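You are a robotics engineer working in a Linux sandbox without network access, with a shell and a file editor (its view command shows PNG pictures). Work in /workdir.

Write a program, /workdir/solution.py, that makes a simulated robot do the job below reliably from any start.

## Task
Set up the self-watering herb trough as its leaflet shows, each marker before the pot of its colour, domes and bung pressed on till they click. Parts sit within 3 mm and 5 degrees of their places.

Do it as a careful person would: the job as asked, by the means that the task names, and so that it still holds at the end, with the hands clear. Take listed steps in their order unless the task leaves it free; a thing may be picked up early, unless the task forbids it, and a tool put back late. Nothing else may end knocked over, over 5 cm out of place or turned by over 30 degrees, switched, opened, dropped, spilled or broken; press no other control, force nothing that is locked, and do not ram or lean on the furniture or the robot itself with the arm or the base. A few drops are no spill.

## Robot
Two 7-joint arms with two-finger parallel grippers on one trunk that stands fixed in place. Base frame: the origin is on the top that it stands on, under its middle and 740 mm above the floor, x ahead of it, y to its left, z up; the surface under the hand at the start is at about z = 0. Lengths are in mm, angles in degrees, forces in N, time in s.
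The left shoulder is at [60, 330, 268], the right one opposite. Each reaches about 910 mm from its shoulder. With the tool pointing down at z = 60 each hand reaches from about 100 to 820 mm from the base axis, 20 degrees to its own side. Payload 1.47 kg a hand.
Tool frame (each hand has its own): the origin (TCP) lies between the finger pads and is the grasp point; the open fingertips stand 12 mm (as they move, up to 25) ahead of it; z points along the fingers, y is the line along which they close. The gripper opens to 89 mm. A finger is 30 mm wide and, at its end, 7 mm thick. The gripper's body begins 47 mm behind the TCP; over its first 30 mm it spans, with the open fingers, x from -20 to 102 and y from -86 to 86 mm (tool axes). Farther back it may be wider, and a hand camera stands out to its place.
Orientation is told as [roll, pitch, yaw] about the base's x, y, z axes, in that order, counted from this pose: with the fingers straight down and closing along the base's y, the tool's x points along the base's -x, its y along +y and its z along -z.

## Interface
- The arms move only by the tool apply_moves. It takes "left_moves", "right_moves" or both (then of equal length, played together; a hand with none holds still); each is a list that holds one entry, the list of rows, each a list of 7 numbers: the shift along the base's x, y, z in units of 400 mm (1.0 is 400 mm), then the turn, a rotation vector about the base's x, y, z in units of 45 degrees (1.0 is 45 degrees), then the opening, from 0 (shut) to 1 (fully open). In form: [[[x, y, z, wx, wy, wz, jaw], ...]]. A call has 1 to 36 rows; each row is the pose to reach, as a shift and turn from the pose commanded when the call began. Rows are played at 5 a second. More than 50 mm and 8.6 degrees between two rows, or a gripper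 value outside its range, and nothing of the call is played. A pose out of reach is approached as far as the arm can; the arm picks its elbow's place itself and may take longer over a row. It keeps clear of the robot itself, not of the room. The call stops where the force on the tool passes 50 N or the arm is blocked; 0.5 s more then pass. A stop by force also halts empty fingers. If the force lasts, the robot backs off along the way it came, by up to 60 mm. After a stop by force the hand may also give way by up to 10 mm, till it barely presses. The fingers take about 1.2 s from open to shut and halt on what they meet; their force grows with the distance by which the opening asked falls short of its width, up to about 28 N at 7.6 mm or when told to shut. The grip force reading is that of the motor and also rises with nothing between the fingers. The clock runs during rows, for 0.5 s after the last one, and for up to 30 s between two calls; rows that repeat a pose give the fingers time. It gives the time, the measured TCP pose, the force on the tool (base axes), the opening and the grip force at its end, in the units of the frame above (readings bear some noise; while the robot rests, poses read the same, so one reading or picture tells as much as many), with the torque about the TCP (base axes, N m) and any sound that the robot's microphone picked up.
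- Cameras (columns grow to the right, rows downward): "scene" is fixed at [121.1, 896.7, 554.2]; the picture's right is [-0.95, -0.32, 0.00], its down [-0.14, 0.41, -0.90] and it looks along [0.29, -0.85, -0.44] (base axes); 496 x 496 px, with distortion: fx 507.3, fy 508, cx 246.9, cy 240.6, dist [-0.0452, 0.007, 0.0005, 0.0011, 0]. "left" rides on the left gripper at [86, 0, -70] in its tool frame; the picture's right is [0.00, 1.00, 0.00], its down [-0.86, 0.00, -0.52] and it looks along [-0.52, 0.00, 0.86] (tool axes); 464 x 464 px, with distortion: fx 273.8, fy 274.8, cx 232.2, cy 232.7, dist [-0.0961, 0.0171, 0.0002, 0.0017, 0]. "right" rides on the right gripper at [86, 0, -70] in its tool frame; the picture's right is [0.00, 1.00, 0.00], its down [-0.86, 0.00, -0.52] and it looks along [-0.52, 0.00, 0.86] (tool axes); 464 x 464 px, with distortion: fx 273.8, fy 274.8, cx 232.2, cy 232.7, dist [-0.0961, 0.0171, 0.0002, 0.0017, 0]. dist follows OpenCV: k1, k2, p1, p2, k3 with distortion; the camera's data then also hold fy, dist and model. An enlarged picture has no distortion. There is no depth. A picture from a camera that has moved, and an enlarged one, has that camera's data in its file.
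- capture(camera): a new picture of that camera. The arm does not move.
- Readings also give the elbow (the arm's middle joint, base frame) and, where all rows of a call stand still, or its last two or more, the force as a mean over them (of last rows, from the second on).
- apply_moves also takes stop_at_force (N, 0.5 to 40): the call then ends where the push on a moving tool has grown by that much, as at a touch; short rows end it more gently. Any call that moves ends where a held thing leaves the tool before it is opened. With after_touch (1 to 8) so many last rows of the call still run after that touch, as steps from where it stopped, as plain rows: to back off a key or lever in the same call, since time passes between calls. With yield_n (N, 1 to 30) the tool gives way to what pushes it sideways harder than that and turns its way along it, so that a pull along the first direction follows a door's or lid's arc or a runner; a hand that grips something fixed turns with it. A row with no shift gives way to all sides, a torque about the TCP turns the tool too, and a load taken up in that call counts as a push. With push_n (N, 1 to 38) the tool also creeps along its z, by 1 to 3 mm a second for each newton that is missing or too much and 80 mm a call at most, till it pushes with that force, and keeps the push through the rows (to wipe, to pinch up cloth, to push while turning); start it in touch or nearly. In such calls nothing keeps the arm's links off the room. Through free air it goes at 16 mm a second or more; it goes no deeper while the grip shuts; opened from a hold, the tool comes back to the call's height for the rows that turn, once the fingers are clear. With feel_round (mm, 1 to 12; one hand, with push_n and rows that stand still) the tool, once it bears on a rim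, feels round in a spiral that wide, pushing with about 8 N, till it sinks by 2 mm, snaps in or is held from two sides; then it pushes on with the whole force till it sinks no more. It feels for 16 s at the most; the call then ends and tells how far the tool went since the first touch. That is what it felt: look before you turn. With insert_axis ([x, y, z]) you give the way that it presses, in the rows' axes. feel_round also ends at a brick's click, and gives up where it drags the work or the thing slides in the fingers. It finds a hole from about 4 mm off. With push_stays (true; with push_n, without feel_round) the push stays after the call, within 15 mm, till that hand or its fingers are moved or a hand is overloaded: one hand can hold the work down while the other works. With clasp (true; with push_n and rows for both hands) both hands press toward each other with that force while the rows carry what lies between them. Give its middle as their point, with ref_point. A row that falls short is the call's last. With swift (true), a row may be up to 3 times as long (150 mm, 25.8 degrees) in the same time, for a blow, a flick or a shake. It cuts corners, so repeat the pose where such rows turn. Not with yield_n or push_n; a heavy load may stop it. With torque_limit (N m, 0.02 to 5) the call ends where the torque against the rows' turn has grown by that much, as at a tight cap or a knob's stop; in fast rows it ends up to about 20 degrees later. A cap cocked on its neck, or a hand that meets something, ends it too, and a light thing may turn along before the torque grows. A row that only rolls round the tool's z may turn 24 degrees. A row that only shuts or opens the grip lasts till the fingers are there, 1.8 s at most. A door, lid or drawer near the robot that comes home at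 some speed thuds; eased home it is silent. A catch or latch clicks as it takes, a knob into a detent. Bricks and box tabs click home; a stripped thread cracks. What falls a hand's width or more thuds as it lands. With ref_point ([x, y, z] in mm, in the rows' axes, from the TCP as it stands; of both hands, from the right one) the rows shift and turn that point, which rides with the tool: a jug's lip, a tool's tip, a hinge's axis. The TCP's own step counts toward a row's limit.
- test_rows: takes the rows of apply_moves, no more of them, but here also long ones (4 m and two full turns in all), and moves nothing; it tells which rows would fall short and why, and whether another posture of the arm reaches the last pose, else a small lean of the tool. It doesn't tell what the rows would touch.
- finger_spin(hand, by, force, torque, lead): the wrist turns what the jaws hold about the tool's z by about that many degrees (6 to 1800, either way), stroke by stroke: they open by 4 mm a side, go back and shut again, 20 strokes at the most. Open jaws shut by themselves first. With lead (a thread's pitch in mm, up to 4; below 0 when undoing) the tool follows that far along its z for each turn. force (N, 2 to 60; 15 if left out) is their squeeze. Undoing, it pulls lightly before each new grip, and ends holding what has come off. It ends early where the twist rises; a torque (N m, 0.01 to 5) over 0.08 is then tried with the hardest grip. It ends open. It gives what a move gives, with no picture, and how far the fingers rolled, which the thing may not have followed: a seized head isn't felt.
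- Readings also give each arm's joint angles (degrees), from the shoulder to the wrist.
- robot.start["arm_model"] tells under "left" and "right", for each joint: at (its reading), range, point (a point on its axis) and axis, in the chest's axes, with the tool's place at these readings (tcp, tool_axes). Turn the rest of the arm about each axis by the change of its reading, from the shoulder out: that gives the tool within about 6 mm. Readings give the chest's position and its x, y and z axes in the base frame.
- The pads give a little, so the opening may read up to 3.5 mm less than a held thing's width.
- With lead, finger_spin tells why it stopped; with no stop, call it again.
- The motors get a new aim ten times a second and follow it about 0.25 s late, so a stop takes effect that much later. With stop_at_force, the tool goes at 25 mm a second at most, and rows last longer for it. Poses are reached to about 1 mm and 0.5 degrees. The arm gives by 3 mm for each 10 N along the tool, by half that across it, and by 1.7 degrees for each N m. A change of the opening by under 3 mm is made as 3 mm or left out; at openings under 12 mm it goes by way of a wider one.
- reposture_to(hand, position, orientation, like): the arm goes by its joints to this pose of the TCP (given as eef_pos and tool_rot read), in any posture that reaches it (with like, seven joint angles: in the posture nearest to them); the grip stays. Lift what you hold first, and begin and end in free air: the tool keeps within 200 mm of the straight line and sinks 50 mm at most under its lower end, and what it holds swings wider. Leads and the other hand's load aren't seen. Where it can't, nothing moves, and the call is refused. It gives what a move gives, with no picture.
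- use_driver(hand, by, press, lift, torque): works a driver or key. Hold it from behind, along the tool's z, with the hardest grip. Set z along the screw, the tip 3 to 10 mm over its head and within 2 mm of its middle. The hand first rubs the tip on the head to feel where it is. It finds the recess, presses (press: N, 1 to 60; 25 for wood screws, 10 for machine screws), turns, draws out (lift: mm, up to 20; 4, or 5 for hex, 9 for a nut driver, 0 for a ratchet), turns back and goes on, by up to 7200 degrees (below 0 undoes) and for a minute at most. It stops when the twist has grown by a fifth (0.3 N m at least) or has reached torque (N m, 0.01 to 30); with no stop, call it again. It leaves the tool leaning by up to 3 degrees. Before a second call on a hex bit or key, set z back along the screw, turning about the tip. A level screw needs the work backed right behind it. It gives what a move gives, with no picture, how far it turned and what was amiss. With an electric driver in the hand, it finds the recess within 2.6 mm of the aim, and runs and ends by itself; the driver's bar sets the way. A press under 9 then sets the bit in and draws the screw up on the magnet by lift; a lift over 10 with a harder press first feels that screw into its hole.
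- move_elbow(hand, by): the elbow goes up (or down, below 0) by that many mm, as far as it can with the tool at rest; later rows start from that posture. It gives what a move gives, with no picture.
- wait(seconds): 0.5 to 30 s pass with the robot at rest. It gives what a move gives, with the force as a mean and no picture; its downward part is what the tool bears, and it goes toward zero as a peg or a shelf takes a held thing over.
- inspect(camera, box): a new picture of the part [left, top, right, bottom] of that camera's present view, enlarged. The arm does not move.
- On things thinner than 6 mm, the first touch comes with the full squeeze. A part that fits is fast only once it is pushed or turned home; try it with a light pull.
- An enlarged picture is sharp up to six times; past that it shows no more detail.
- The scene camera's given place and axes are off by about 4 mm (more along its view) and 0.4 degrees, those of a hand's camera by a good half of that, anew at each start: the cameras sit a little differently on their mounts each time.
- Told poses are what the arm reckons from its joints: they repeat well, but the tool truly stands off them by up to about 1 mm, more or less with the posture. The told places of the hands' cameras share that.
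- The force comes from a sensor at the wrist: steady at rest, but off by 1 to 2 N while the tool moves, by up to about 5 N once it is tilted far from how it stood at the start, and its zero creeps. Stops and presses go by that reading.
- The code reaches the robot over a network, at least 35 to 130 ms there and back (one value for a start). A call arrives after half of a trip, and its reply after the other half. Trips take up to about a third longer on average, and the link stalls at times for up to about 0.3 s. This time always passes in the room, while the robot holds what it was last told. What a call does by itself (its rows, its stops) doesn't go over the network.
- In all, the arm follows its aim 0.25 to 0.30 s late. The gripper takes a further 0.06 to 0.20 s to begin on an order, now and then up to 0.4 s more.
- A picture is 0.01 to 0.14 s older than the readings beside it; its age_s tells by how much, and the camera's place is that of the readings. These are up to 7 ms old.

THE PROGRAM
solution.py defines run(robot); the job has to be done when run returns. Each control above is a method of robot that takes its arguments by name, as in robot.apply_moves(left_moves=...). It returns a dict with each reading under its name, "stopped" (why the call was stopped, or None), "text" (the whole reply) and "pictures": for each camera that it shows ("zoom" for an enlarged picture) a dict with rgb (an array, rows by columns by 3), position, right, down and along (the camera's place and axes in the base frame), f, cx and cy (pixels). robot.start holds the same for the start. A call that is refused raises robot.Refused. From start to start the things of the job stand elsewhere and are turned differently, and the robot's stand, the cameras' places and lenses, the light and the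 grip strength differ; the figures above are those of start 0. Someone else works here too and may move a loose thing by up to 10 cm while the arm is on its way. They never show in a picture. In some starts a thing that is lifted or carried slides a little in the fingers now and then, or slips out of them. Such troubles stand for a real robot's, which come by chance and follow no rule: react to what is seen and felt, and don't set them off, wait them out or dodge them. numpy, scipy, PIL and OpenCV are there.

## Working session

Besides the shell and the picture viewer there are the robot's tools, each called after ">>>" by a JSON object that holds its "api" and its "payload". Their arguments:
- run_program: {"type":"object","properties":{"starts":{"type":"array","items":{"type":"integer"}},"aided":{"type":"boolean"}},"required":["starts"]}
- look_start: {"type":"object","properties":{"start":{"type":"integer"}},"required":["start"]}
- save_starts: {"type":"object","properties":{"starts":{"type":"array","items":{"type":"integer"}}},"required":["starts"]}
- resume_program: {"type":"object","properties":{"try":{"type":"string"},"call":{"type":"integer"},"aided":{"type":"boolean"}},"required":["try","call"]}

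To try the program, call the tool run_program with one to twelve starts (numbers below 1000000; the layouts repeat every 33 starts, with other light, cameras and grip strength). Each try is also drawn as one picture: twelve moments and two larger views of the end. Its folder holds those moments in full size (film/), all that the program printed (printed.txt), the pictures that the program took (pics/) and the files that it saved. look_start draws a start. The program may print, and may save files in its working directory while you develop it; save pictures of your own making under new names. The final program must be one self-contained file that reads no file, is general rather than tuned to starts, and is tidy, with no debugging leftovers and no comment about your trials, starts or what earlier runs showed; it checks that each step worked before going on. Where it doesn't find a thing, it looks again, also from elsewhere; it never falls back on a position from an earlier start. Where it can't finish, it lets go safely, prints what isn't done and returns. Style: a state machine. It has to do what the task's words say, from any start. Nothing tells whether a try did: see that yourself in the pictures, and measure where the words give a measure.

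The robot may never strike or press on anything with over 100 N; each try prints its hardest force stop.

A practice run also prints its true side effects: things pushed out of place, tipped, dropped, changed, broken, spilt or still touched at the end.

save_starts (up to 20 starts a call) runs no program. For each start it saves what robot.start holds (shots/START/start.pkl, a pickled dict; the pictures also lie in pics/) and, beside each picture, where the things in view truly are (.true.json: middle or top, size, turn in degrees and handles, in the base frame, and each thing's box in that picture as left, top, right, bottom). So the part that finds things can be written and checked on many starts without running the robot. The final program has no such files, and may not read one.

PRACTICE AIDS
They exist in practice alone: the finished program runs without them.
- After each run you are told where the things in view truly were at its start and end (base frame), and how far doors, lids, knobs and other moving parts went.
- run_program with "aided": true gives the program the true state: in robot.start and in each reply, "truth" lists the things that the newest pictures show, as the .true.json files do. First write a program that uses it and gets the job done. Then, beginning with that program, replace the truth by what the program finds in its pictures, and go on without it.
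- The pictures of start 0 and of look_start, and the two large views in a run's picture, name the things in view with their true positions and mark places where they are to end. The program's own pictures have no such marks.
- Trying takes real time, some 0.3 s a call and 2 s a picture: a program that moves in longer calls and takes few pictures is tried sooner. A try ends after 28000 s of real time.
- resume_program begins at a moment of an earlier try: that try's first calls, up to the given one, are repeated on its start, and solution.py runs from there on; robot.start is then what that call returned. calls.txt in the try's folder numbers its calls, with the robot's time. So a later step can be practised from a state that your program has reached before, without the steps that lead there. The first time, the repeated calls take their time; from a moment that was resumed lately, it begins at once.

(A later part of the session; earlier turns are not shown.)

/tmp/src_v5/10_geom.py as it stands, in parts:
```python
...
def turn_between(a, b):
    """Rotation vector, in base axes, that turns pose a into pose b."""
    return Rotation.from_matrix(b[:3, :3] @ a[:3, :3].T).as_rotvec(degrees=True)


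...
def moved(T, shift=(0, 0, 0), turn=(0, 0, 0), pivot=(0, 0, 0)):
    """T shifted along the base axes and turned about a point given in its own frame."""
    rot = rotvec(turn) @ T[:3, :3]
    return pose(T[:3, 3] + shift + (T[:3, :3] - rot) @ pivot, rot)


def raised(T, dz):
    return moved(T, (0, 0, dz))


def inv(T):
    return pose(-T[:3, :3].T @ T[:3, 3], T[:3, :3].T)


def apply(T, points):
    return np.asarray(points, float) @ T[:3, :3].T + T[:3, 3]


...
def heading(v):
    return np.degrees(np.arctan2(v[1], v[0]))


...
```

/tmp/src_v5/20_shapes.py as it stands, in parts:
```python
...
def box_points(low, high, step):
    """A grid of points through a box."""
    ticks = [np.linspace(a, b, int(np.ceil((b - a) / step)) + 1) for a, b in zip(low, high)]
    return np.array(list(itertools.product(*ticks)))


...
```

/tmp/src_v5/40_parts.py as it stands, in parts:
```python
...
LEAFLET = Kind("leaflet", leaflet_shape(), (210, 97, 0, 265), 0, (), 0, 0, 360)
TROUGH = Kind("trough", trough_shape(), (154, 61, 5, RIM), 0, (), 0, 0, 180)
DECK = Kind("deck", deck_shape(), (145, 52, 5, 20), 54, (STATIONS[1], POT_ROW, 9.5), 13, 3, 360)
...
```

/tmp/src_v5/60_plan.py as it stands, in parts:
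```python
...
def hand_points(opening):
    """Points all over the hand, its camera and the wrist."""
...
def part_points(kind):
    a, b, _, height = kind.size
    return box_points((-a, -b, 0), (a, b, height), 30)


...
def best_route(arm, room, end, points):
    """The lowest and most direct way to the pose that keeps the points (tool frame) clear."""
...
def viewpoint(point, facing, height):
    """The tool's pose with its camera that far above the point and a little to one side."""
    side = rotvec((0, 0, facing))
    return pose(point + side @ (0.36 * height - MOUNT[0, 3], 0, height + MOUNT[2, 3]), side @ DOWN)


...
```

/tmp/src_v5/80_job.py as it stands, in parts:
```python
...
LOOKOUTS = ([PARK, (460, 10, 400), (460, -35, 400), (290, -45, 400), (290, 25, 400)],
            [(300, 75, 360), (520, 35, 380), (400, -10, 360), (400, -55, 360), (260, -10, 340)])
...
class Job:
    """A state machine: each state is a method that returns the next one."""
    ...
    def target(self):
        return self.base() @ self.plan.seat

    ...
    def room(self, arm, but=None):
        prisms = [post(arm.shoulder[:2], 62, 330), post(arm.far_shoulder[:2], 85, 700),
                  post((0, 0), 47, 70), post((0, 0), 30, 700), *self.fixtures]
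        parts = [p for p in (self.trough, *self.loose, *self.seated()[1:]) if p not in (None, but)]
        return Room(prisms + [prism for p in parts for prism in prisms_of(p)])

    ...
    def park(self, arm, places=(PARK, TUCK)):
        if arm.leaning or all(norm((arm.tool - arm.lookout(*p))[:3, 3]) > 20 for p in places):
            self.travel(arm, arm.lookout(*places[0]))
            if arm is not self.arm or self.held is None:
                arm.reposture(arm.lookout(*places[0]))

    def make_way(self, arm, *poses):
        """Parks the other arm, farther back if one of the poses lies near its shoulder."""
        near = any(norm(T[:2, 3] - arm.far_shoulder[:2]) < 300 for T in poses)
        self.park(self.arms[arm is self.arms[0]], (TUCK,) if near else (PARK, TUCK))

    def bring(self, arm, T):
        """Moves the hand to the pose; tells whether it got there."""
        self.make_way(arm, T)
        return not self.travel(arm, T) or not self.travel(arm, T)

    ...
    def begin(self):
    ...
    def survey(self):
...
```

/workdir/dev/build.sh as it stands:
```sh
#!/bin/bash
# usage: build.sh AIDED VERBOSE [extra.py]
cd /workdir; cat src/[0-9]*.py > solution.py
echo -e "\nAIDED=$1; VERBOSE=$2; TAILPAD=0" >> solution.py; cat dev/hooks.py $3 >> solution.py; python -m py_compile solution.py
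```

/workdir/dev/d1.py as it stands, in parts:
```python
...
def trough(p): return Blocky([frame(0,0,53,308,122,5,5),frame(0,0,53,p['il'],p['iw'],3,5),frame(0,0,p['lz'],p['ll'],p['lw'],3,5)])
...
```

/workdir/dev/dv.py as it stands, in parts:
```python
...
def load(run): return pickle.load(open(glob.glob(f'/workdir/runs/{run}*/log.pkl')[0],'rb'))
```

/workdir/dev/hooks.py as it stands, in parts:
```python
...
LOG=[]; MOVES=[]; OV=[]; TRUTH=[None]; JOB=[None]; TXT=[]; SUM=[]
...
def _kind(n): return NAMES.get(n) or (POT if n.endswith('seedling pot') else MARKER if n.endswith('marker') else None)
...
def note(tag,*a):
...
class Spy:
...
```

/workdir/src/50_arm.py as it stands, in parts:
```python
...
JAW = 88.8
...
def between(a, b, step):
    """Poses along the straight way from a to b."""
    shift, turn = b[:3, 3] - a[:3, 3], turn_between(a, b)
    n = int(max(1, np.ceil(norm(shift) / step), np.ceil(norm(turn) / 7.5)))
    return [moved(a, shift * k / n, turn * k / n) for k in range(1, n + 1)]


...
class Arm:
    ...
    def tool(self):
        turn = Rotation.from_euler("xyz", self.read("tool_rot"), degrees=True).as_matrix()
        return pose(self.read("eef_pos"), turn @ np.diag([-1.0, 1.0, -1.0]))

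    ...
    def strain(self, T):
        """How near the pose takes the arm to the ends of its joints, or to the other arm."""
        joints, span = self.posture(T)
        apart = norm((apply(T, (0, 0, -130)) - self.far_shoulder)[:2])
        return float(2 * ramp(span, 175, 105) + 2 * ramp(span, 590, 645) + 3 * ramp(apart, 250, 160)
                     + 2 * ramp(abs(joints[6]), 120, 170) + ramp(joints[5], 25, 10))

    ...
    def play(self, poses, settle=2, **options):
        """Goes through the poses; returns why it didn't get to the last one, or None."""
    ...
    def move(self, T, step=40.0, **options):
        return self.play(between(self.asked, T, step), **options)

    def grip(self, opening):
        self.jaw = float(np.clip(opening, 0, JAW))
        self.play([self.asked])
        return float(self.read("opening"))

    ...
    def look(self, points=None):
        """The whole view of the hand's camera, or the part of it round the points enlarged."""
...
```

View /tmp/a.png

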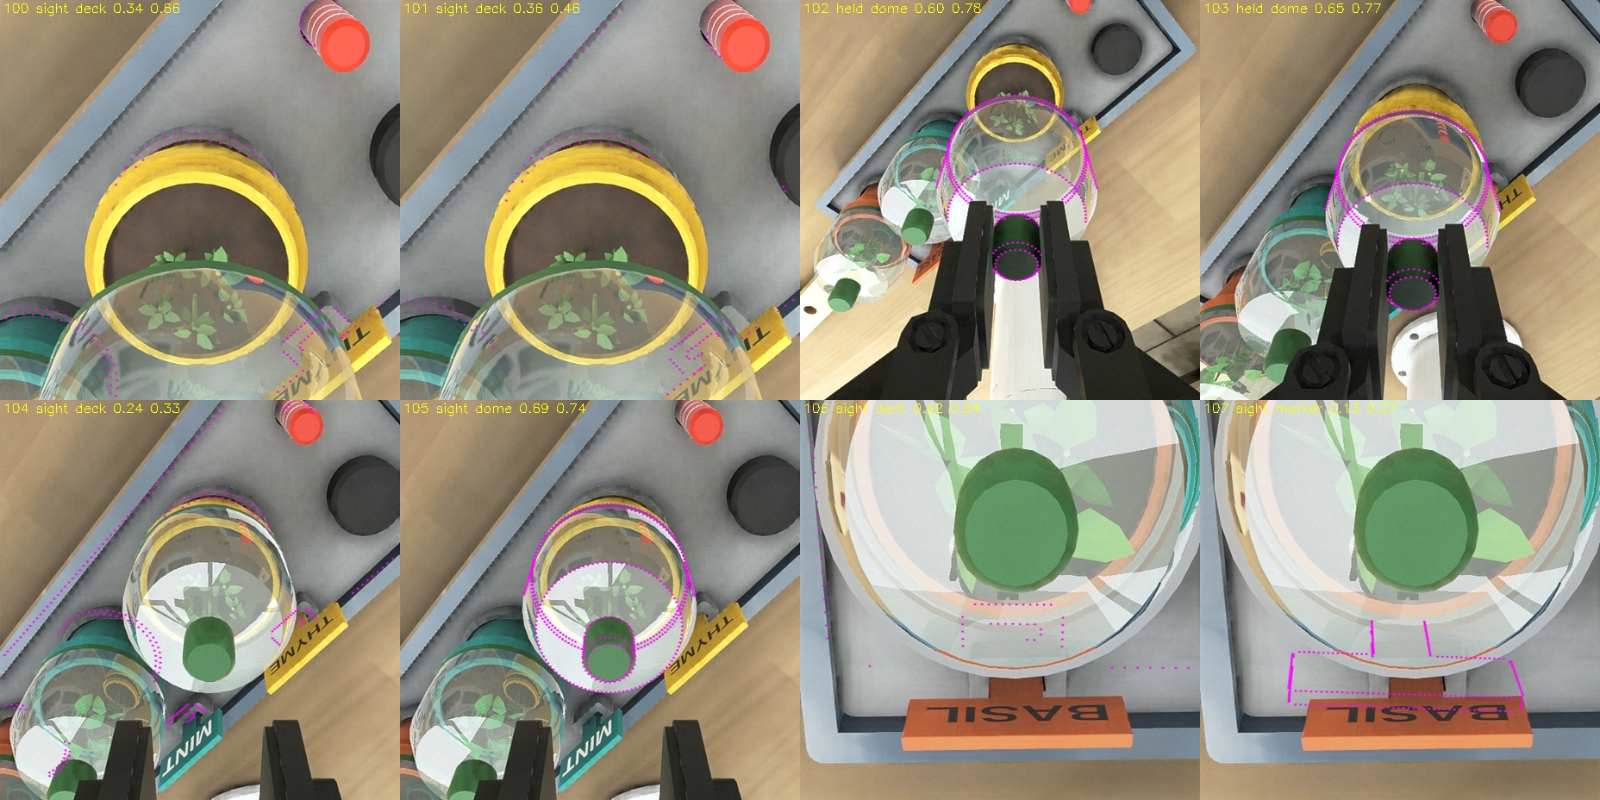

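```bash
cd /workdir
python - <<'E'
import pickle
for r in ['025_start128','025_start129','022_start124','024_start116','021_start105','016_start115']:
    L=pickle.load(open(f'runs/{r}/log.pkl','rb'))
    S=[l for l in L if l['tag']=='survey']
    seen={}
    for l in S:
        for t in l.get('truth') or []:
            if t.get('tilt',0)>8 or ('deck' in t['name'] and t['centre'][2]>55): seen[t['name']]=t
    print(r,len(S),seen)
E
cat /tmp/x4.py | head -70; nproc; free -g
```

```text
025_start128 60 {'seedling dome': {'name': 'seedling dome', 'centre': [516.0, -395.0, 26.0], 'size': [62.0, 62.0, 63.0], 'yaw': 106.0, 'tilt': 133, 'foot_top_z': [-27.0, 80.0]}}
025_start129 60 {'trough deck': {'name': 'trough deck', 'centre': [367.0, 66.0, 35.0], 'size': [290.0, 104.0, 20.0], 'yaw': -67.0, 'tilt': 31, 'foot_top_z': [0.0, 71.0]}}
022_start124 90 {'seedling dome': {'name': 'seedling dome', 'centre': [520.0, -492.0, 27.0], 'size': [62.0, 62.0, 63.0], 'yaw': 138.0, 'tilt': 115, 'foot_top_z': [-19.0, 73.0]}}
024_start116 110 {'basil marker': {'name': 'basil marker', 'centre': [350.0, -424.0, 2.0], 'size': [46.0, 3.0, 48.0], 'yaw': 146.0, 'tilt': 90, 'foot_top_z': [0.0, 3.0]}}
021_start105 150 {'trough deck': {'name': 'trough deck', 'centre': [75.0, -209.0, 63.0], 'size': [290.0, 104.0, 20.0], 'yaw': 171.0, 'tilt': 0, 'foot_top_z': [53.0, 73.0]}}
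016_start115 110 {'mint seedling pot': {'name': 'mint seedling pot', 'centre': [374.0, -248.0, 29.0], 'size': [60.0, 60.0, 76.0], 'yaw': 14.0, 'tilt': 79, 'foot_top_z': [-19.0, 78.0]}}
def run(robot):
    job=JOB[0]=Job(Spy(robot)); job.begin(); L,R=job.arms
    job.loose=[]; 
    for G,Rc in ((L,R),(R,L)):
        job.park(Rc); G.jaw=14; Rc.jaw=30
        H=np.array([290,-G.side*10,300.]); f=G.side*45
        up=tips_at(H,f,0,14); T=tips_at(H,f,85,14)
        print(G.name,G.strain(T),G.posture(T)[0],job.travel(G,up),G.move(T),G.read('joint angles'))
        for rel,lean in ((180,0),(90,0),(-90,0),(180,35)):
            P=tips_at(H+UP*(15+70),f+rel,lean,30)
            r=job.travel(Rc,P)
            res=[]
            for gap_ in (30,15,8,3):
                t=robot.test_rows(**{Rc.name+'_moves':[[Rc.row(tips_at(H+UP*(15+gap_),f+rel,lean,30))]]})['text']
                res.append('ok' if 'fall short' not in t else t[t.index('(')+1:][:70])
            print('  ',rel,lean,round(Rc.strain(P),1),r,Rc.read('joint angles').round(),res)
        robot.capture(camera='scene')
        job.park(Rc); print(G.move(up),G.read('joint angles')); job.park(G)
    d=[t for t in robot.start['truth'] if 'dome' in t['name']]; d=min(d,key=lambda t:abs(norm(np.array(t['centre'][:2])-R.shoulder[:2])-400))
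    T=tips_at(np.array([*d['centre'][:2],8.]),heading(np.array(d['centre'][:2])-R.shoulder[:2]),0,60)
    R.jaw=80; R.play(R.route(R.asked,raised(T,70),300,0)); print(R.move(T,stop_at_force=8),R.grip(51),R.read('gripper_force'),R.move(raised(T,30)),R.move(T),R.grip(80),R.move(raised(T,100)))
    print(d)
2
               total        used        free      shared  buff/cache   available
Mem:               3           0           2           0           0           3
Swap:              0           0           0
```

```bash
cd /workdir && cat > /tmp/drop.py <<'E'

rng=np.random.default_rng()
def close_views(job,point,radius,height):
    opts=[]
    for arm in job.arms:
        b=heading(point[:2]-arm.shoulder[:2])
        for mid in range(-60,61,20):
            P=[viewpoint(point,b+mid+s,height) for s in (-95,0,95)]
            opts.append((sum(arm.strain(T) for T in P)+abs(mid)/200,arm,P))
    _,arm,P=min(opts,key=lambda o:o[0]); job.arm=arm; V=[]
    arm.jaw=0
    for T in P:
        job.bring(arm,T); v=arm.look(box_points(point-(radius,radius,10),point+(radius,radius,10),900)); V.append((v.picture,v.camera,arm.tool,TRUTH[0]))
    return V
def drop_run(robot,which):
    job=JOB[0]=Job(Spy(robot)); job.begin(); job.survey(); state=job.choose; dropped=[]
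    def go(stop):
        state=job.choose
        for _ in range(40):
            if state.__name__ in stop: return state
            state=state()
    if 'deck' not in which:
        go(['done'])()
    steps=job.steps; job.steps=[steps[0]]
    for s in [s for s in steps if s.kind.name in which]:
        job.steps=[steps[0],s] if s.kind is not DECK else [s]
        job.take_stock_=None
        st=go(['carry','survey','finish'])
        if st is None or st.__name__!='carry':
            job.held=None; job.arm.move(raised(job.arm.asked,80)); continue
        arm=job.arm; kind=s.kind
        T=raised(job.target()@inv(job.held),kind.travel+55); job.make_way(arm,T)
        pts=np.vstack([hand_points(arm.jaw),apply(job.held,part_points(kind))])
        way=best_route(arm,job.room(arm),T,pts)
        k=int(len(way)*rng.choice([0.0,0.15,0.3,0.5,0.7,0.85] if kind is not DECK else [0.3,0.45,0.6,0.75]))
        tip=moved(way[k],turn=np.r_[rng.normal(0,1,2),0]*(14 if kind is not DECK else 3))
        arm.play(way[:k+1]+between(way[k],tip,30),settle=0)
        at=(arm.tool@job.held)[:3,3]
        job.held=None; arm.jaw=min(JAW,job.plan.width+25); arm.play([moved(T_,turn=turn_between(way[k],tip)) for T_ in way[k+1:k+3]]+[] or [arm.asked]); arm.move(raised(arm.asked,60))
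        dropped.append((s,at))
    job.steps=steps
    n0=len(LOG); seen={}
    for lookouts in LOOKOUTS[:1]:
        for arm in job.arms:
            arm.grip(0)
            for lookout in lookouts:
                job.bring(arm,arm.lookout(*lookout)); v=arm.look(); note('survey',arm,v)
                for t in TRUTH[0]: seen[(t['name'],*t['centre'])]=t
    out=dict(survey=LOG[n0:],truth=list(seen.values()),close=[],trough=job.trough.pose,fixtures=job.fixtures,first=LOG[:10])
    for t in seen.values():
        kind=_kind(t['name'])
        if kind in(None,TROUGH,LEAFLET) or kind.name not in which: continue
        print(t['name'],t['centre'],t['tilt'],end='; ')
        if (t['tilt']>3 or kind is DECK) and t['centre'][2]>-10:
            out['close'].append((t,close_views(job,np.array(t['centre'])+rng.normal(0,6,3),*((190,300) if kind is DECK else (70,190)))))
    pickle.dump(out,open('drop.pkl','wb'))
    for arm in job.arms: job.park(arm)
def run(robot):
    try: drop_run(robot,WHICH)
    except Exception: print(traceback.format_exc()[-1200:])
    open('log.txt','w').write('\n'.join(TXT)+'\n')
E
(echo "WHICH=['wick','float','bung','pot','marker','dome']"; cat /tmp/drop.py) > /tmp/x5.py; dev/build.sh 1 0 /tmp/x5.py
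```

```text
(no output)
```

>>> {"api": "run_program", "payload": {"starts": [0,1,3], "aided": true}}

```text
start 0: the program ran to its end; ended at 657 s after 347 calls; force stops 0; side effects: none; picture: runs/027_start0/film.png
truly, at the start (base frame, mm): stoneware trough middle [341.0, 26.0, 27.0], turned -91.0 degrees; trough deck middle [480.0, 25.0, 10.0], turned -90.0 degrees; wick stick middle [181.0, 304.0, 39.0], turned -82.0 degrees; basil seedling pot middle [440.0, 335.0, 38.0], turned 117.0 degrees; basil marker middle [202.0, -347.0, 29.0], turned -78.0 degrees; wick stick middle [188.0, 254.0, 39.0], turned -82.0 degrees; mint seedling pot middle [567.0, 421.0, 38.0], turned -94.0 degrees; mint marker middle [170.0, -190.0, 29.0], turned -78.0 degrees; wick stick middle [195.0, 205.0, 39.0], turned -82.0 degrees; thyme seedling pot middle [193.0, 14.0, 38.0], turned 31.0 degrees; thyme marker middle [186.0, -268.0, 29.0], turned -78.0 degrees; level float middle [202.0, 155.0, 48.0], turned -82.0 degrees; seedling dome middle [339.0, -506.0, 32.0], turned -49.0 degrees; seedling dome middle [289.0, -384.0, 32.0], turned 27.0 degrees; seedling dome middle [568.0, -304.0, 32.0], turned -156.0 degrees; filler bung middle [425.0, -175.0, 11.0], turned -22.0 degrees
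truly, at the end (base frame, mm): stoneware trough middle [341.0, 26.0, 27.0], turned -91.0 degrees; trough deck middle [340.0, 26.0, 50.0], turned -91.0 degrees; wick stick middle [443.0, -64.0, 7.0], turned -9.0 degrees; basil seedling pot middle [355.0, 127.0, 86.0], turned 73.0 degrees; basil marker middle [203.0, -347.0, 29.0], turned -78.0 degrees; wick stick middle [331.0, 21.0, 55.0], turned 74.0 degrees; mint seedling pot middle [622.0, 455.0, 29.0], turned -27.0 degrees; mint marker middle [301.0, -182.0, 2.0], turned 144.0 degrees; wick stick middle [421.0, 235.0, 7.0], turned -99.0 degrees; thyme seedling pot middle [122.0, 82.0, 38.0], turned 31.0 degrees; thyme marker middle [213.0, -81.0, 2.0], turned 83.0 degrees; level float middle [316.0, -57.0, 54.0], turned -7.0 degrees; seedling dome middle [409.0, -227.0, 26.0], turned -84.0 degrees; seedling dome middle [493.0, -328.0, 32.0], turned 82.0 degrees; seedling dome middle [346.0, -35.0, 75.0], turned 16.0 degrees; filler bung middle [345.0, -332.0, 11.0], turned -79.0 degrees
wick stick [443.0, -64.0, 7.0] 90; basil seedling pot [358.0, 128.0, 86.0] 0; basil marker [203.0, -347.0, 29.0] 0; wick stick [340.0, 8.0, 55.0] 90; mint seedling pot [622.0, 455.0, 29.0] 79; mint marker [301.0, -182.0, 2.0] 90; wick stick [421.0, 235.0, 7.0] 90; thyme seedling pot [122.0, 82.0, 38.0] 0; thyme marker [213.0, -81.0, 2.0] 90; level float [314.0, -51.0, 54.0] 90; seedling dome [409.0, -227.0, 26.0] 133; seedling dome [493.0, -328.0, 32.0] 0; seedling dome [348.0, -35.0, 75.0] 116; filler bung [345.0, -332.0, 11.0] 0;

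start 1: the program ran to its end; ended at 703 s after 370 calls; force stops 0; side effects: none; picture: runs/027_start1/film.png
truly, at the start (base frame, mm): stoneware trough middle [213.0, 65.0, 27.0], turned -91.0 degrees; trough deck middle [399.0, -7.0, 10.0], turned -87.0 degrees; wick stick middle [222.0, 428.0, 39.0], turned -110.0 degrees; basil seedling pot middle [383.0, 353.0, 38.0], turned -4.0 degrees; basil marker middle [282.0, -326.0, 29.0], turned -79.0 degrees; wick stick middle [205.0, 381.0, 39.0], turned -110.0 degrees; mint seedling pot middle [309.0, 500.0, 38.0], turned 163.0 degrees; mint marker middle [252.0, -169.0, 29.0], turned -79.0 degrees; wick stick middle [188.0, 334.0, 39.0], turned -110.0 degrees; thyme seedling pot middle [387.0, 215.0, 38.0], turned -64.0 degrees; thyme marker middle [267.0, -247.0, 29.0], turned -79.0 degrees; level float middle [172.0, 287.0, 48.0], turned -110.0 degrees; seedling dome middle [493.0, -236.0, 32.0], turned -129.0 degrees; seedling dome middle [424.0, -422.0, 32.0], turned 20.0 degrees; filler bung middle [375.0, -209.0, 11.0], turned 7.0 degrees; herb trough leaflet middle [646.0, 75.0, 133.0], turned -90.0 degrees
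truly, at the end (base frame, mm): stoneware trough middle [213.0, 65.0, 27.0], turned -91.0 degrees; trough deck middle [213.0, 64.0, 50.0], turned -91.0 degrees; wick stick middle [298.0, 279.0, 7.0], turned -86.0 degrees; basil seedling pot middle [490.0, 320.0, 29.0], turned -156.0 degrees; basil marker middle [321.0, 197.0, 2.0], turned 31.0 degrees; wick stick middle [297.0, 427.0, 7.0], turned -127.0 degrees; mint seedling pot middle [285.0, 381.0, 29.0], turned -153.0 degrees; mint marker middle [295.0, -103.0, 2.0], turned -93.0 degrees; wick stick middle [236.0, 159.0, 62.0], turned 36.0 degrees; thyme seedling pot middle [371.0, 220.0, 29.0], turned -20.0 degrees; thyme marker middle [268.0, -247.0, 29.0], turned -79.0 degrees; level float middle [543.0, 142.0, 6.0], turned -180.0 degrees; seedling dome middle [520.0, -30.0, 26.0], turned 167.0 degrees; seedling dome middle [465.0, -169.0, 26.0], turned 164.0 degrees; seedling dome middle [201.0, 103.0, 79.0], turned 157.0 degrees; filler bung middle [190.0, -51.0, 52.0], turned 80.0 degrees
wick stick [298.0, 279.0, 7.0] 90; basil seedling pot [490.0, 320.0, 29.0] 79; basil marker [321.0, 197.0, 2.0] 90; wick stick [297.0, 427.0, 7.0] 90; mint seedling pot [285.0, 381.0, 29.0] 79; mint marker [295.0, -103.0, 2.0] 90; wick stick [236.0, 159.0, 62.0] 103; thyme seedling pot [371.0, 220.0, 29.0] 79; thyme marker [268.0, -247.0, 29.0] 0; level float [543.0, 142.0, 6.0] 90; seedling dome [520.0, -30.0, 26.0] 133; seedling dome [465.0, -169.0, 26.0] 133; seedling dome [201.0, 103.0, 79.0] 153; filler bung [190.0, -51.0, 52.0] 0;

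start 3: the program ran to its end; ended at 916 s after 462 calls; force stops 0; side effects: none; picture: runs/027_start3/film.png
truly, at the start (base frame, mm): stoneware trough middle [338.0, 84.0, 27.0], turned -91.0 degrees; trough deck middle [480.0, 75.0, 10.0], turned -90.0 degrees; wick stick middle [267.0, 432.0, 39.0], turned -74.0 degrees; basil seedling pot middle [199.0, 536.0, 38.0], turned -96.0 degrees; basil marker middle [302.0, -314.0, 29.0], turned -76.0 degrees; wick stick middle [281.0, 384.0, 39.0], turned -74.0 degrees; mint seedling pot middle [485.0, 504.0, 38.0], turned 72.0 degrees; mint marker middle [263.0, -159.0, 29.0], turned -76.0 degrees; wick stick middle [294.0, 336.0, 39.0], turned -74.0 degrees; thyme marker middle [282.0, -237.0, 29.0], turned -76.0 degrees; level float middle [308.0, 288.0, 48.0], turned -74.0 degrees; seedling dome middle [422.0, -173.0, 32.0], turned -174.0 degrees; seedling dome middle [42.0, -161.0, 32.0], turned -53.0 degrees; seedling dome middle [433.0, -419.0, 32.0], turned 13.0 degrees; filler bung middle [252.0, -405.0, 11.0], turned -124.0 degrees; wick block middle [287.0, 360.0, 11.0], turned -74.0 degrees
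truly, at the end (base frame, mm): stoneware trough middle [338.0, 84.0, 27.0], turned -91.0 degrees; trough deck middle [339.0, 84.0, 50.0], turned -91.0 degrees; wick stick middle [406.0, 263.0, 7.0], turned 131.0 degrees; basil seedling pot middle [463.0, 612.0, 29.0], turned -42.0 degrees; basil marker middle [204.0, -332.0, 2.0], turned -84.0 degrees; wick stick middle [379.0, 363.0, 7.0], turned 129.0 degrees; mint seedling pot middle [538.0, 300.0, 29.0], turned 37.0 degrees; mint marker middle [321.0, -128.0, 7.0], turned -61.0 degrees; wick stick middle [264.0, 290.0, 7.0], turned -11.0 degrees; thyme seedling pot middle [220.0, 98.0, 29.0], turned -52.0 degrees; thyme marker middle [374.0, -201.0, 2.0], turned -80.0 degrees; level float middle [295.0, -123.0, 6.0], turned 7.0 degrees; seedling dome middle [371.0, -316.0, 26.0], turned -101.0 degrees; seedling dome middle [-35.0, -195.0, 26.0], turned -105.0 degrees; seedling dome middle [424.0, -51.0, 27.0], turned 14.0 degrees; filler bung middle [273.0, -145.0, 28.0], turned -19.0 degrees
wick stick [406.0, 263.0, 7.0] 90; basil seedling pot [463.0, 612.0, 29.0] 79; basil marker [204.0, -332.0, 2.0] 90; wick stick [379.0, 363.0, 7.0] 90; mint seedling pot [538.0, 300.0, 29.0] 80; mint marker [321.0, -128.0, 7.0] 104; wick stick [264.0, 290.0, 7.0] 90; thyme seedling pot [220.0, 98.0, 29.0] 79; thyme marker [374.0, -201.0, 2.0] 90; level float [295.0, -123.0, 6.0] 90; seedling dome [371.0, -316.0, 26.0] 133; seedling dome [-35.0, -195.0, 26.0] 133; seedling dome [424.0, -51.0, 27.0] 118; filler bung [273.0, -145.0, 28.0] 0;
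```

```bash
cd /workdir && cat > dev/dropview.py <<'E'
import sys,pickle,cv2,numpy as np
ims=[]
for r in sys.argv[2:]:
    D=pickle.load(open(f'/workdir/runs/{r}/drop.pkl','rb'))
    for i,(t,V) in enumerate(D['close']):
        for k in eval(sys.argv[1]):
            im=cv2.resize(V[k][0]['rgb'][:,:,::-1],(250,250),interpolation=cv2.INTER_AREA).copy(); cv2.putText(im,f"{r[-3:]}:{i} {t['name'][-12:]} {t['tilt']}",(3,14),0,.45,(0,255,255),1); ims.append(im)
c=7 if len(eval(sys.argv[1]))==1 else 6
ims+=[ims[0]*0]*(-len(ims)%c)
cv2.imwrite('/tmp/a.png',np.vstack([np.hstack(ims[i:i+c]) for i in range(0,len(ims),c)]))
E
python dev/dropview.py [1] 027_start0 027_start1 027_start3
```

```text
(no output)
```

View /tmp/a.png

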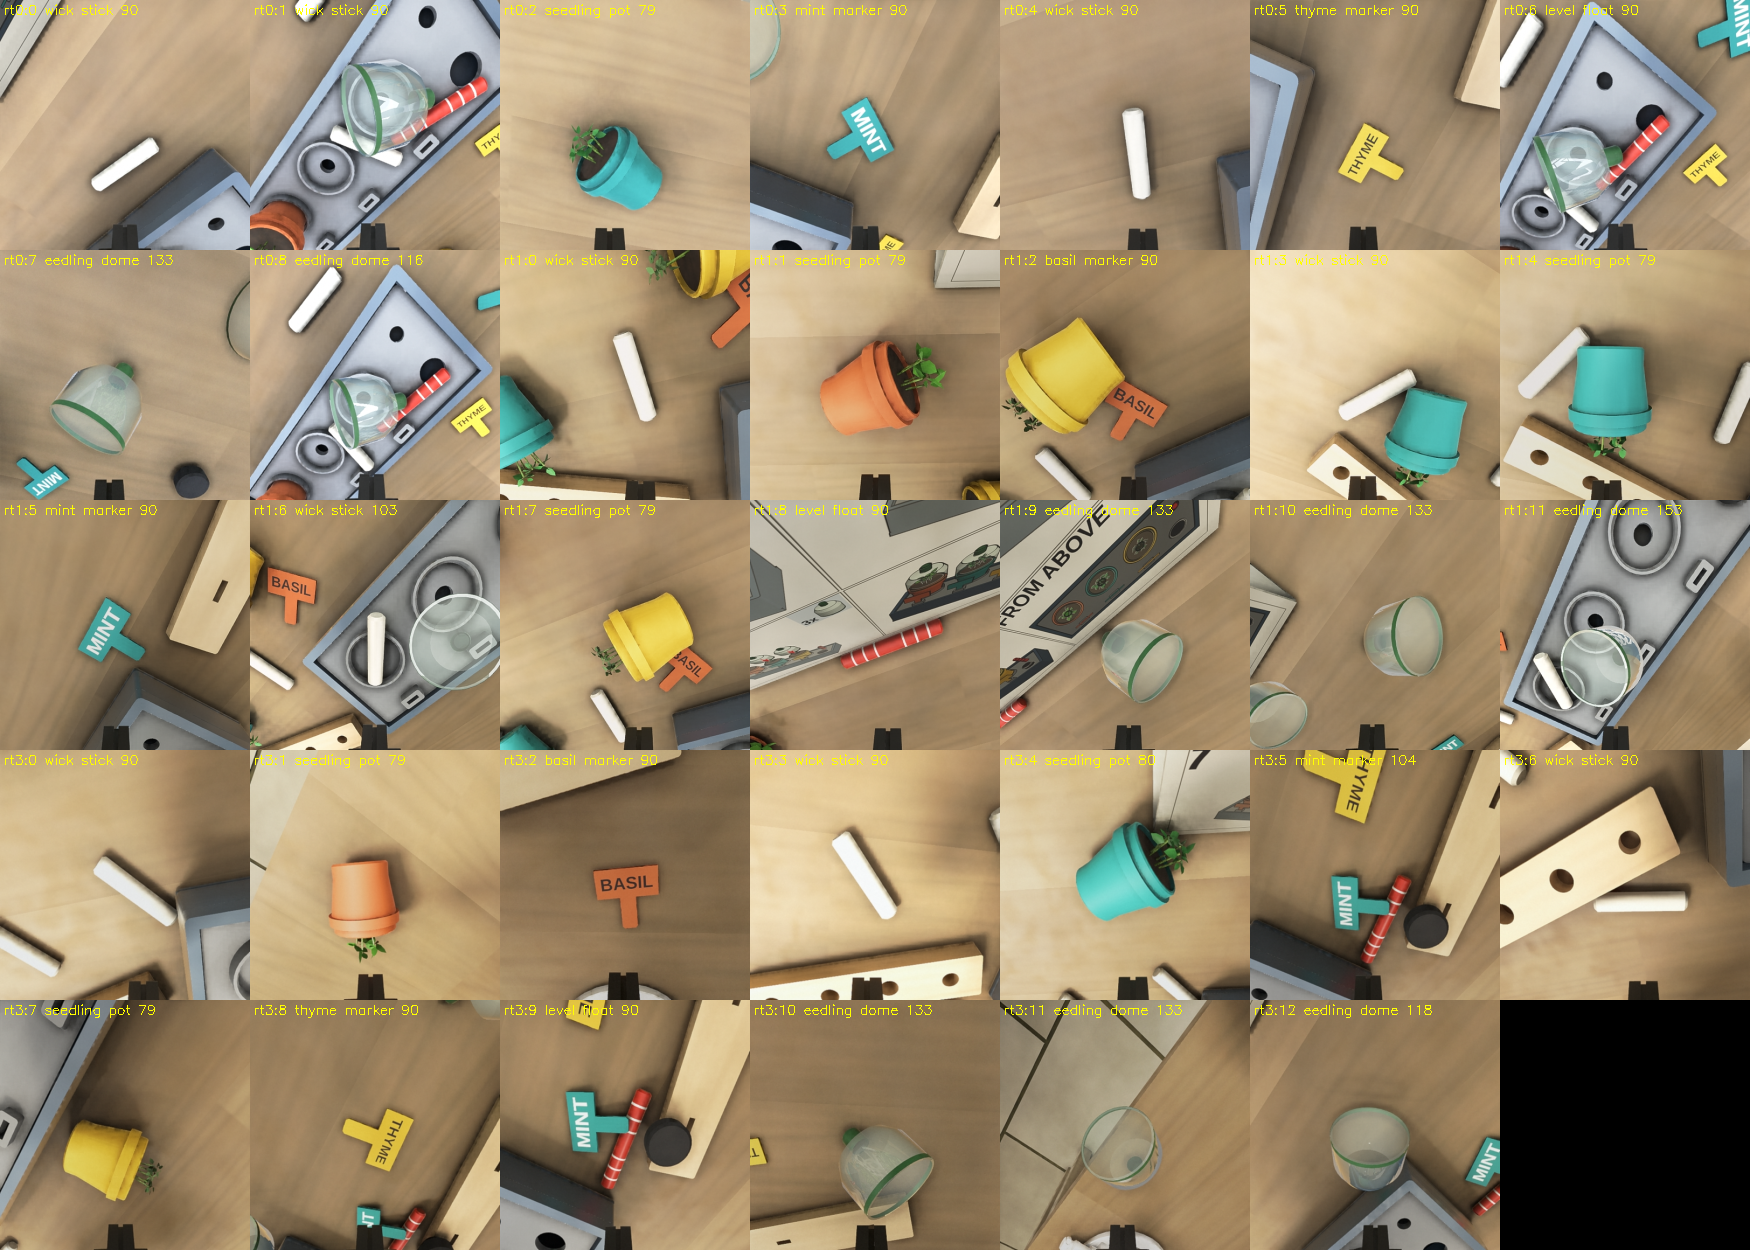

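```bash
cd /workdir && (echo "WHICH=['deck']"; cat /tmp/drop.py) > /tmp/x5.py; dev/build.sh 1 0 /tmp/x5.py; cp /tmp/drop.py dev/drop.py
```

```text
(no output)
```

>>> {"api": "run_program", "payload": {"starts": [4,8,10,17,34,35], "aided": true}}

```text
start 4: the program ran to its end; ended at 139 s after 82 calls; force stops 0; side effects: none; picture: runs/028_start4/film.png
truly, at the start (base frame, mm): stoneware trough middle [246.0, -204.0, 27.0], turned 92.0 degrees; trough deck middle [433.0, -237.0, 10.0], turned -104.0 degrees; wick stick middle [216.0, 140.0, 39.0], turned -61.0 degrees; basil seedling pot middle [560.0, 140.0, 38.0], turned -53.0 degrees; basil marker middle [256.0, -633.0, 29.0], turned -99.0 degrees; wick stick middle [240.0, 96.0, 39.0], turned -61.0 degrees; mint seedling pot middle [393.0, 9.0, 38.0], turned 158.0 degrees; mint marker middle [282.0, -475.0, 29.0], turned -99.0 degrees; wick stick middle [264.0, 52.0, 39.0], turned -61.0 degrees; thyme seedling pot middle [405.0, 176.0, 38.0], turned -170.0 degrees; thyme marker middle [269.0, -554.0, 29.0], turned -99.0 degrees; level float middle [289.0, 8.0, 48.0], turned -61.0 degrees; seedling dome middle [143.0, -559.0, 32.0], turned 56.0 degrees; seedling dome middle [370.0, -601.0, 32.0], turned -117.0 degrees; seedling dome middle [556.0, -590.0, 32.0], turned 177.0 degrees; filler bung middle [430.0, -511.0, 11.0], turned 160.0 degrees
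truly, at the end (base frame, mm): stoneware trough middle [246.0, -204.0, 27.0], turned 92.0 degrees; trough deck middle [255.0, -202.0, 63.0], turned -90.0 degrees; wick stick middle [216.0, 140.0, 39.0], turned -61.0 degrees; basil seedling pot middle [560.0, 140.0, 38.0], turned -53.0 degrees; basil marker middle [256.0, -633.0, 29.0], turned -99.0 degrees; wick stick middle [240.0, 96.0, 39.0], turned -61.0 degrees; mint seedling pot middle [393.0, 9.0, 38.0], turned 158.0 degrees; mint marker middle [282.0, -475.0, 29.0], turned -99.0 degrees; wick stick middle [264.0, 52.0, 39.0], turned -61.0 degrees; thyme seedling pot middle [405.0, 176.0, 38.0], turned -170.0 degrees; thyme marker middle [269.0, -554.0, 29.0], turned -99.0 degrees; level float middle [289.0, 8.0, 48.0], turned -61.0 degrees; seedling dome middle [143.0, -559.0, 32.0], turned 56.0 degrees; seedling dome middle [370.0, -601.0, 32.0], turned -117.0 degrees; seedling dome middle [556.0, -590.0, 32.0], turned 177.0 degrees; filler bung middle [430.0, -511.0, 11.0], turned 160.0 degrees
trough deck [255.0, -202.0, 63.0] 0;

start 8: the program ran to its end; ended at 163 s after 86 calls; force stops 0; side effects: none; picture: runs/028_start8/film.png
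truly, at the start (base frame, mm): stoneware trough middle [345.0, 96.0, 27.0], turned 89.0 degrees; trough deck middle [480.0, 75.0, 10.0], turned -90.0 degrees; wick stick middle [215.0, 413.0, 39.0], turned -98.0 degrees; basil seedling pot middle [548.0, 396.0, 38.0], turned -100.0 degrees; wick stick middle [208.0, 363.0, 39.0], turned -98.0 degrees; mint seedling pot middle [439.0, 485.0, 38.0], turned 14.0 degrees; mint marker middle [155.0, -47.0, 29.0], turned -89.0 degrees; wick stick middle [202.0, 314.0, 39.0], turned -98.0 degrees; thyme seedling pot middle [351.0, 374.0, 38.0], turned -147.0 degrees; thyme marker middle [157.0, -127.0, 29.0], turned -89.0 degrees; level float middle [195.0, 264.0, 48.0], turned -98.0 degrees; seedling dome middle [357.0, -167.0, 32.0], turned 30.0 degrees; seedling dome middle [242.0, -332.0, 32.0], turned -51.0 degrees; seedling dome middle [422.0, -274.0, 32.0], turned -80.0 degrees; filler bung middle [510.0, -172.0, 11.0], turned -110.0 degrees; herb trough leaflet middle [651.0, 88.0, 133.0], turned -91.0 degrees
truly, at the end (base frame, mm): stoneware trough middle [345.0, 96.0, 27.0], turned 89.0 degrees; trough deck middle [351.0, 96.0, 57.0], turned -91.0 degrees; wick stick middle [215.0, 413.0, 39.0], turned -98.0 degrees; basil seedling pot middle [548.0, 396.0, 38.0], turned -100.0 degrees; basil marker middle [159.0, -207.0, 29.0], turned -89.0 degrees; wick stick middle [208.0, 363.0, 39.0], turned -98.0 degrees; mint seedling pot middle [439.0, 485.0, 38.0], turned 14.0 degrees; mint marker middle [155.0, -47.0, 29.0], turned -89.0 degrees; wick stick middle [202.0, 314.0, 39.0], turned -98.0 degrees; thyme seedling pot middle [351.0, 374.0, 38.0], turned -147.0 degrees; thyme marker middle [157.0,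 -127.0, 29.0], turned -89.0 degrees; level float middle [195.0, 264.0, 48.0], turned -98.0 degrees; seedling dome middle [357.0, -167.0, 32.0], turned 30.0 degrees; seedling dome middle [242.0, -332.0, 32.0], turned -51.0 degrees; seedling dome middle [422.0, -274.0, 32.0], turned -80.0 degrees; filler bung middle [510.0, -172.0, 11.0], turned -110.0 degrees
trough deck [351.0, 96.0, 57.0] 8;

start 10: the program ran to its end; ended at 166 s after 86 calls; force stops 0; side effects: none; picture: runs/028_start10/film.png
truly, at the start (base frame, mm): stoneware trough middle [333.0, -116.0, 27.0], turned -85.0 degrees; trough deck middle [480.0, -125.0, 10.0], turned -90.0 degrees; wick stick middle [134.0, 240.0, 39.0], turned -61.0 degrees; basil seedling pot middle [216.0, 393.0, 38.0], turned 11.0 degrees; basil marker middle [237.0, -507.0, 29.0], turned -79.0 degrees; wick stick middle [158.0, 196.0, 39.0], turned -61.0 degrees; mint seedling pot middle [336.0, 349.0, 38.0], turned 37.0 degrees; mint marker middle [206.0, -350.0, 29.0], turned -79.0 degrees; wick stick middle [182.0, 152.0, 39.0], turned -61.0 degrees; thyme seedling pot middle [371.0, 188.0, 38.0], turned -18.0 degrees; thyme marker middle [222.0, -429.0, 29.0], turned -79.0 degrees; level float middle [206.0, 108.0, 48.0], turned -61.0 degrees; seedling dome middle [188.0, -178.0, 32.0], turned 75.0 degrees; seedling dome middle [419.0, -499.0, 32.0], turned -67.0 degrees; seedling dome middle [458.0, -625.0, 32.0], turned -53.0 degrees; filler bung middle [356.0, -377.0, 11.0], turned 2.0 degrees
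truly, at the end (base frame, mm): stoneware trough middle [333.0, -116.0, 27.0], turned -85.0 degrees; trough deck middle [345.0, -117.0, 63.0], turned -85.0 degrees; wick stick middle [134.0, 240.0, 39.0], turned -61.0 degrees; basil seedling pot middle [216.0, 393.0, 38.0], turned 11.0 degrees; basil marker middle [237.0, -507.0, 29.0], turned -79.0 degrees; wick stick middle [158.0, 196.0, 39.0], turned -61.0 degrees; mint seedling pot middle [336.0, 349.0, 38.0], turned 37.0 degrees; mint marker middle [206.0, -350.0, 29.0], turned -79.0 degrees; wick stick middle [182.0, 152.0, 39.0], turned -61.0 degrees; thyme seedling pot middle [371.0, 188.0, 38.0], turned -18.0 degrees; thyme marker middle [222.0, -429.0, 29.0], turned -79.0 degrees; level float middle [206.0, 108.0, 48.0], turned -61.0 degrees; seedling dome middle [188.0, -178.0, 32.0], turned 75.0 degrees; seedling dome middle [419.0, -499.0, 32.0], turned -67.0 degrees; seedling dome middle [458.0, -625.0, 32.0], turned -53.0 degrees; filler bung middle [356.0, -377.0, 11.0], turned 2.0 degrees
trough deck [345.0, -117.0, 63.0] 0;

start 17: the program ran to its end; ended at 155 s after 86 calls; force stops 0; side effects: none; picture: runs/028_start17/film.png
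truly, at the start (base frame, mm): stoneware trough middle [327.0, 52.0, 27.0], turned -94.0 degrees; trough deck middle [480.0, 25.0, 10.0], turned -90.0 degrees; wick stick middle [298.0, 431.0, 39.0], turned -92.0 degrees; basil seedling pot middle [69.0, 97.0, 38.0], turned 139.0 degrees; basil marker middle [248.0, -371.0, 29.0], turned -94.0 degrees; wick stick middle [297.0, 381.0, 39.0], turned -92.0 degrees; mint seedling pot middle [440.0, 322.0, 38.0], turned -26.0 degrees; mint marker middle [259.0, -212.0, 29.0], turned -94.0 degrees; wick stick middle [296.0, 331.0, 39.0], turned -92.0 degrees; thyme seedling pot middle [301.0, 554.0, 38.0], turned -32.0 degrees; thyme marker middle [253.0, -291.0, 29.0], turned -94.0 degrees; level float middle [294.0, 281.0, 48.0], turned -92.0 degrees; seedling dome middle [374.0, -366.0, 32.0], turned -15.0 degrees; seedling dome middle [344.0, -165.0, 32.0], turned -107.0 degrees; seedling dome middle [91.0, -218.0, 32.0], turned -143.0 degrees; filler bung middle [211.0, -45.0, 11.0], turned -36.0 degrees
truly, at the end (base frame, mm): stoneware trough middle [327.0, 52.0, 27.0], turned -94.0 degrees; trough deck middle [335.0, 56.0, 63.0], turned -93.0 degrees; wick stick middle [298.0, 431.0, 39.0], turned -92.0 degrees; basil seedling pot middle [69.0, 97.0, 38.0], turned 139.0 degrees; basil marker middle [248.0, -371.0, 29.0], turned -94.0 degrees; wick stick middle [297.0, 381.0, 39.0], turned -92.0 degrees; mint seedling pot middle [440.0, 322.0, 38.0], turned -26.0 degrees; mint marker middle [259.0, -212.0, 29.0], turned -94.0 degrees; wick stick middle [296.0, 331.0, 39.0], turned -92.0 degrees; thyme seedling pot middle [301.0, 554.0, 38.0], turned -32.0 degrees; thyme marker middle [253.0, -291.0,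 29.0], turned -94.0 degrees; level float middle [294.0, 281.0, 48.0], turned -92.0 degrees; seedling dome middle [374.0, -366.0, 32.0], turned -15.0 degrees; seedling dome middle [344.0, -165.0, 32.0], turned -107.0 degrees; seedling dome middle [91.0, -218.0, 32.0], turned -143.0 degrees; filler bung middle [211.0, -45.0, 11.0], turned -36.0 degrees
trough deck [335.0, 56.0, 63.0] 0;

start 34: the program ran to its end; ended at 153 s after 84 calls; force stops 0; side effects: none; picture: runs/028_start34/film.png
truly, at the start (base frame, mm): stoneware trough middle [213.0, 65.0, 27.0], turned -91.0 degrees; trough deck middle [399.0, -7.0, 10.0], turned -87.0 degrees; basil seedling pot middle [383.0, 353.0, 38.0], turned -4.0 degrees; basil marker middle [283.0, -326.0, 29.0], turned -79.0 degrees; mint seedling pot middle [309.0, 500.0, 38.0], turned 163.0 degrees; mint marker middle [252.0, -169.0, 29.0], turned -79.0 degrees; wick stick middle [188.0, 334.0, 39.0], turned -110.0 degrees; thyme seedling pot middle [387.0, 215.0, 38.0], turned -64.0 degrees; thyme marker middle [267.0, -247.0, 29.0], turned -79.0 degrees; level float middle [172.0, 287.0, 48.0], turned -110.0 degrees; seedling dome middle [493.0, -236.0, 32.0], turned -129.0 degrees; seedling dome middle [424.0, -422.0, 32.0], turned 20.0 degrees; seedling dome middle [37.0, -217.0, 32.0], turned -136.0 degrees; filler bung middle [375.0, -209.0, 11.0], turned 7.0 degrees; herb trough leaflet middle [646.0, 75.0, 133.0], turned -90.0 degrees; wick block middle [197.0, 357.0, 11.0], turned -110.0 degrees
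truly, at the end (base frame, mm): stoneware trough middle [213.0, 65.0, 27.0], turned -91.0 degrees; trough deck middle [266.0, 38.0, 63.0], turned -89.0 degrees; wick stick middle [222.0, 428.0, 39.0], turned -110.0 degrees; basil seedling pot middle [383.0, 353.0, 38.0], turned -4.0 degrees; basil marker middle [283.0, -326.0, 29.0], turned -79.0 degrees; wick stick middle [205.0, 381.0, 39.0], turned -110.0 degrees; mint seedling pot middle [309.0, 500.0, 38.0], turned 163.0 degrees; mint marker middle [252.0, -169.0, 29.0], turned -79.0 degrees; wick stick middle [188.0, 334.0, 39.0], turned -110.0 degrees; thyme seedling pot middle [387.0, 215.0, 38.0], turned -64.0 degrees; thyme marker middle [267.0, -247.0, 29.0], turned -79.0 degrees; level float middle [172.0, 287.0, 48.0], turned -110.0 degrees; seedling dome middle [493.0, -236.0, 32.0], turned -129.0 degrees; seedling dome middle [424.0, -422.0, 32.0], turned 20.0 degrees; seedling dome middle [37.0, -217.0, 32.0], turned -136.0 degrees; filler bung middle [375.0, -209.0, 11.0], turned 7.0 degrees
trough deck [266.0, 38.0, 63.0] 0;

start 35: the program ran to its end; ended at 148 s after 84 calls; force stops 0; side effects: none; picture: runs/028_start35/film.png
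truly, at the start (base frame, mm): stoneware trough middle [196.0, -81.0, 27.0], turned -106.0 degrees; trough deck middle [396.0, -72.0, 10.0], turned -88.0 degrees; wick stick middle [295.0, 311.0, 39.0], turned -63.0 degrees; basil seedling pot middle [559.0, 258.0, 38.0], turned 119.0 degrees; basil marker middle [321.0, -508.0, 29.0], turned -71.0 degrees; wick stick middle [318.0, 267.0, 39.0], turned -63.0 degrees; mint marker middle [269.0, -356.0, 29.0], turned -71.0 degrees; wick stick middle [341.0, 222.0, 39.0], turned -63.0 degrees; thyme seedling pot middle [467.0, 203.0, 38.0], turned 3.0 degrees; thyme marker middle [295.0, -432.0, 29.0], turned -71.0 degrees; level float middle [364.0, 178.0, 48.0], turned -63.0 degrees; seedling dome middle [54.0, -560.0, 32.0], turned -65.0 degrees; seedling dome middle [422.0, -270.0, 32.0], turned -5.0 degrees; seedling dome middle [527.0, -470.0, 32.0], turned -71.0 degrees; filler bung middle [472.0, -380.0, 11.0], turned 57.0 degrees; herb trough leaflet middle [596.0, -75.0, 133.0], turned -90.0 degrees
truly, at the end (base frame, mm): stoneware trough middle [196.0, -81.0, 27.0], turned -106.0 degrees; trough deck middle [196.0, -84.0, 63.0], turned -106.0 degrees; wick stick middle [295.0, 311.0, 39.0], turned -63.0 degrees; basil seedling pot middle [559.0, 258.0, 38.0], turned 119.0 degrees; basil marker middle [321.0, -508.0, 29.0], turned -71.0 degrees; wick stick middle [318.0, 267.0, 39.0], turned -63.0 degrees; mint seedling pot middle [166.0, 433.0, 38.0], turned 6.0 degrees; mint marker middle [269.0, -356.0, 29.0], turned -71.0 degrees; wick stick middle [341.0, 222.0, 39.0], turned -63.0 degrees; thyme seedling pot middle [467.0, 203.0, 38.0], turned 3.0 degrees; thyme marker middle [295.0, -432.0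, 29.0], turned -71.0 degrees; level float middle [364.0, 178.0, 48.0], turned -63.0 degrees; seedling dome middle [54.0, -560.0, 32.0], turned -65.0 degrees; seedling dome middle [422.0, -270.0, 32.0], turned -5.0 degrees; seedling dome middle [527.0, -470.0, 32.0], turned -71.0 degrees; filler bung middle [472.0, -380.0, 11.0], turned 57.0 degrees
trough deck [196.0, -84.0, 63.0] 8;
```

```bash
cd /workdir && python dev/dropview.py [0,1,2] $(cd runs; ls -d 028*)
```

```text
(no output)
```

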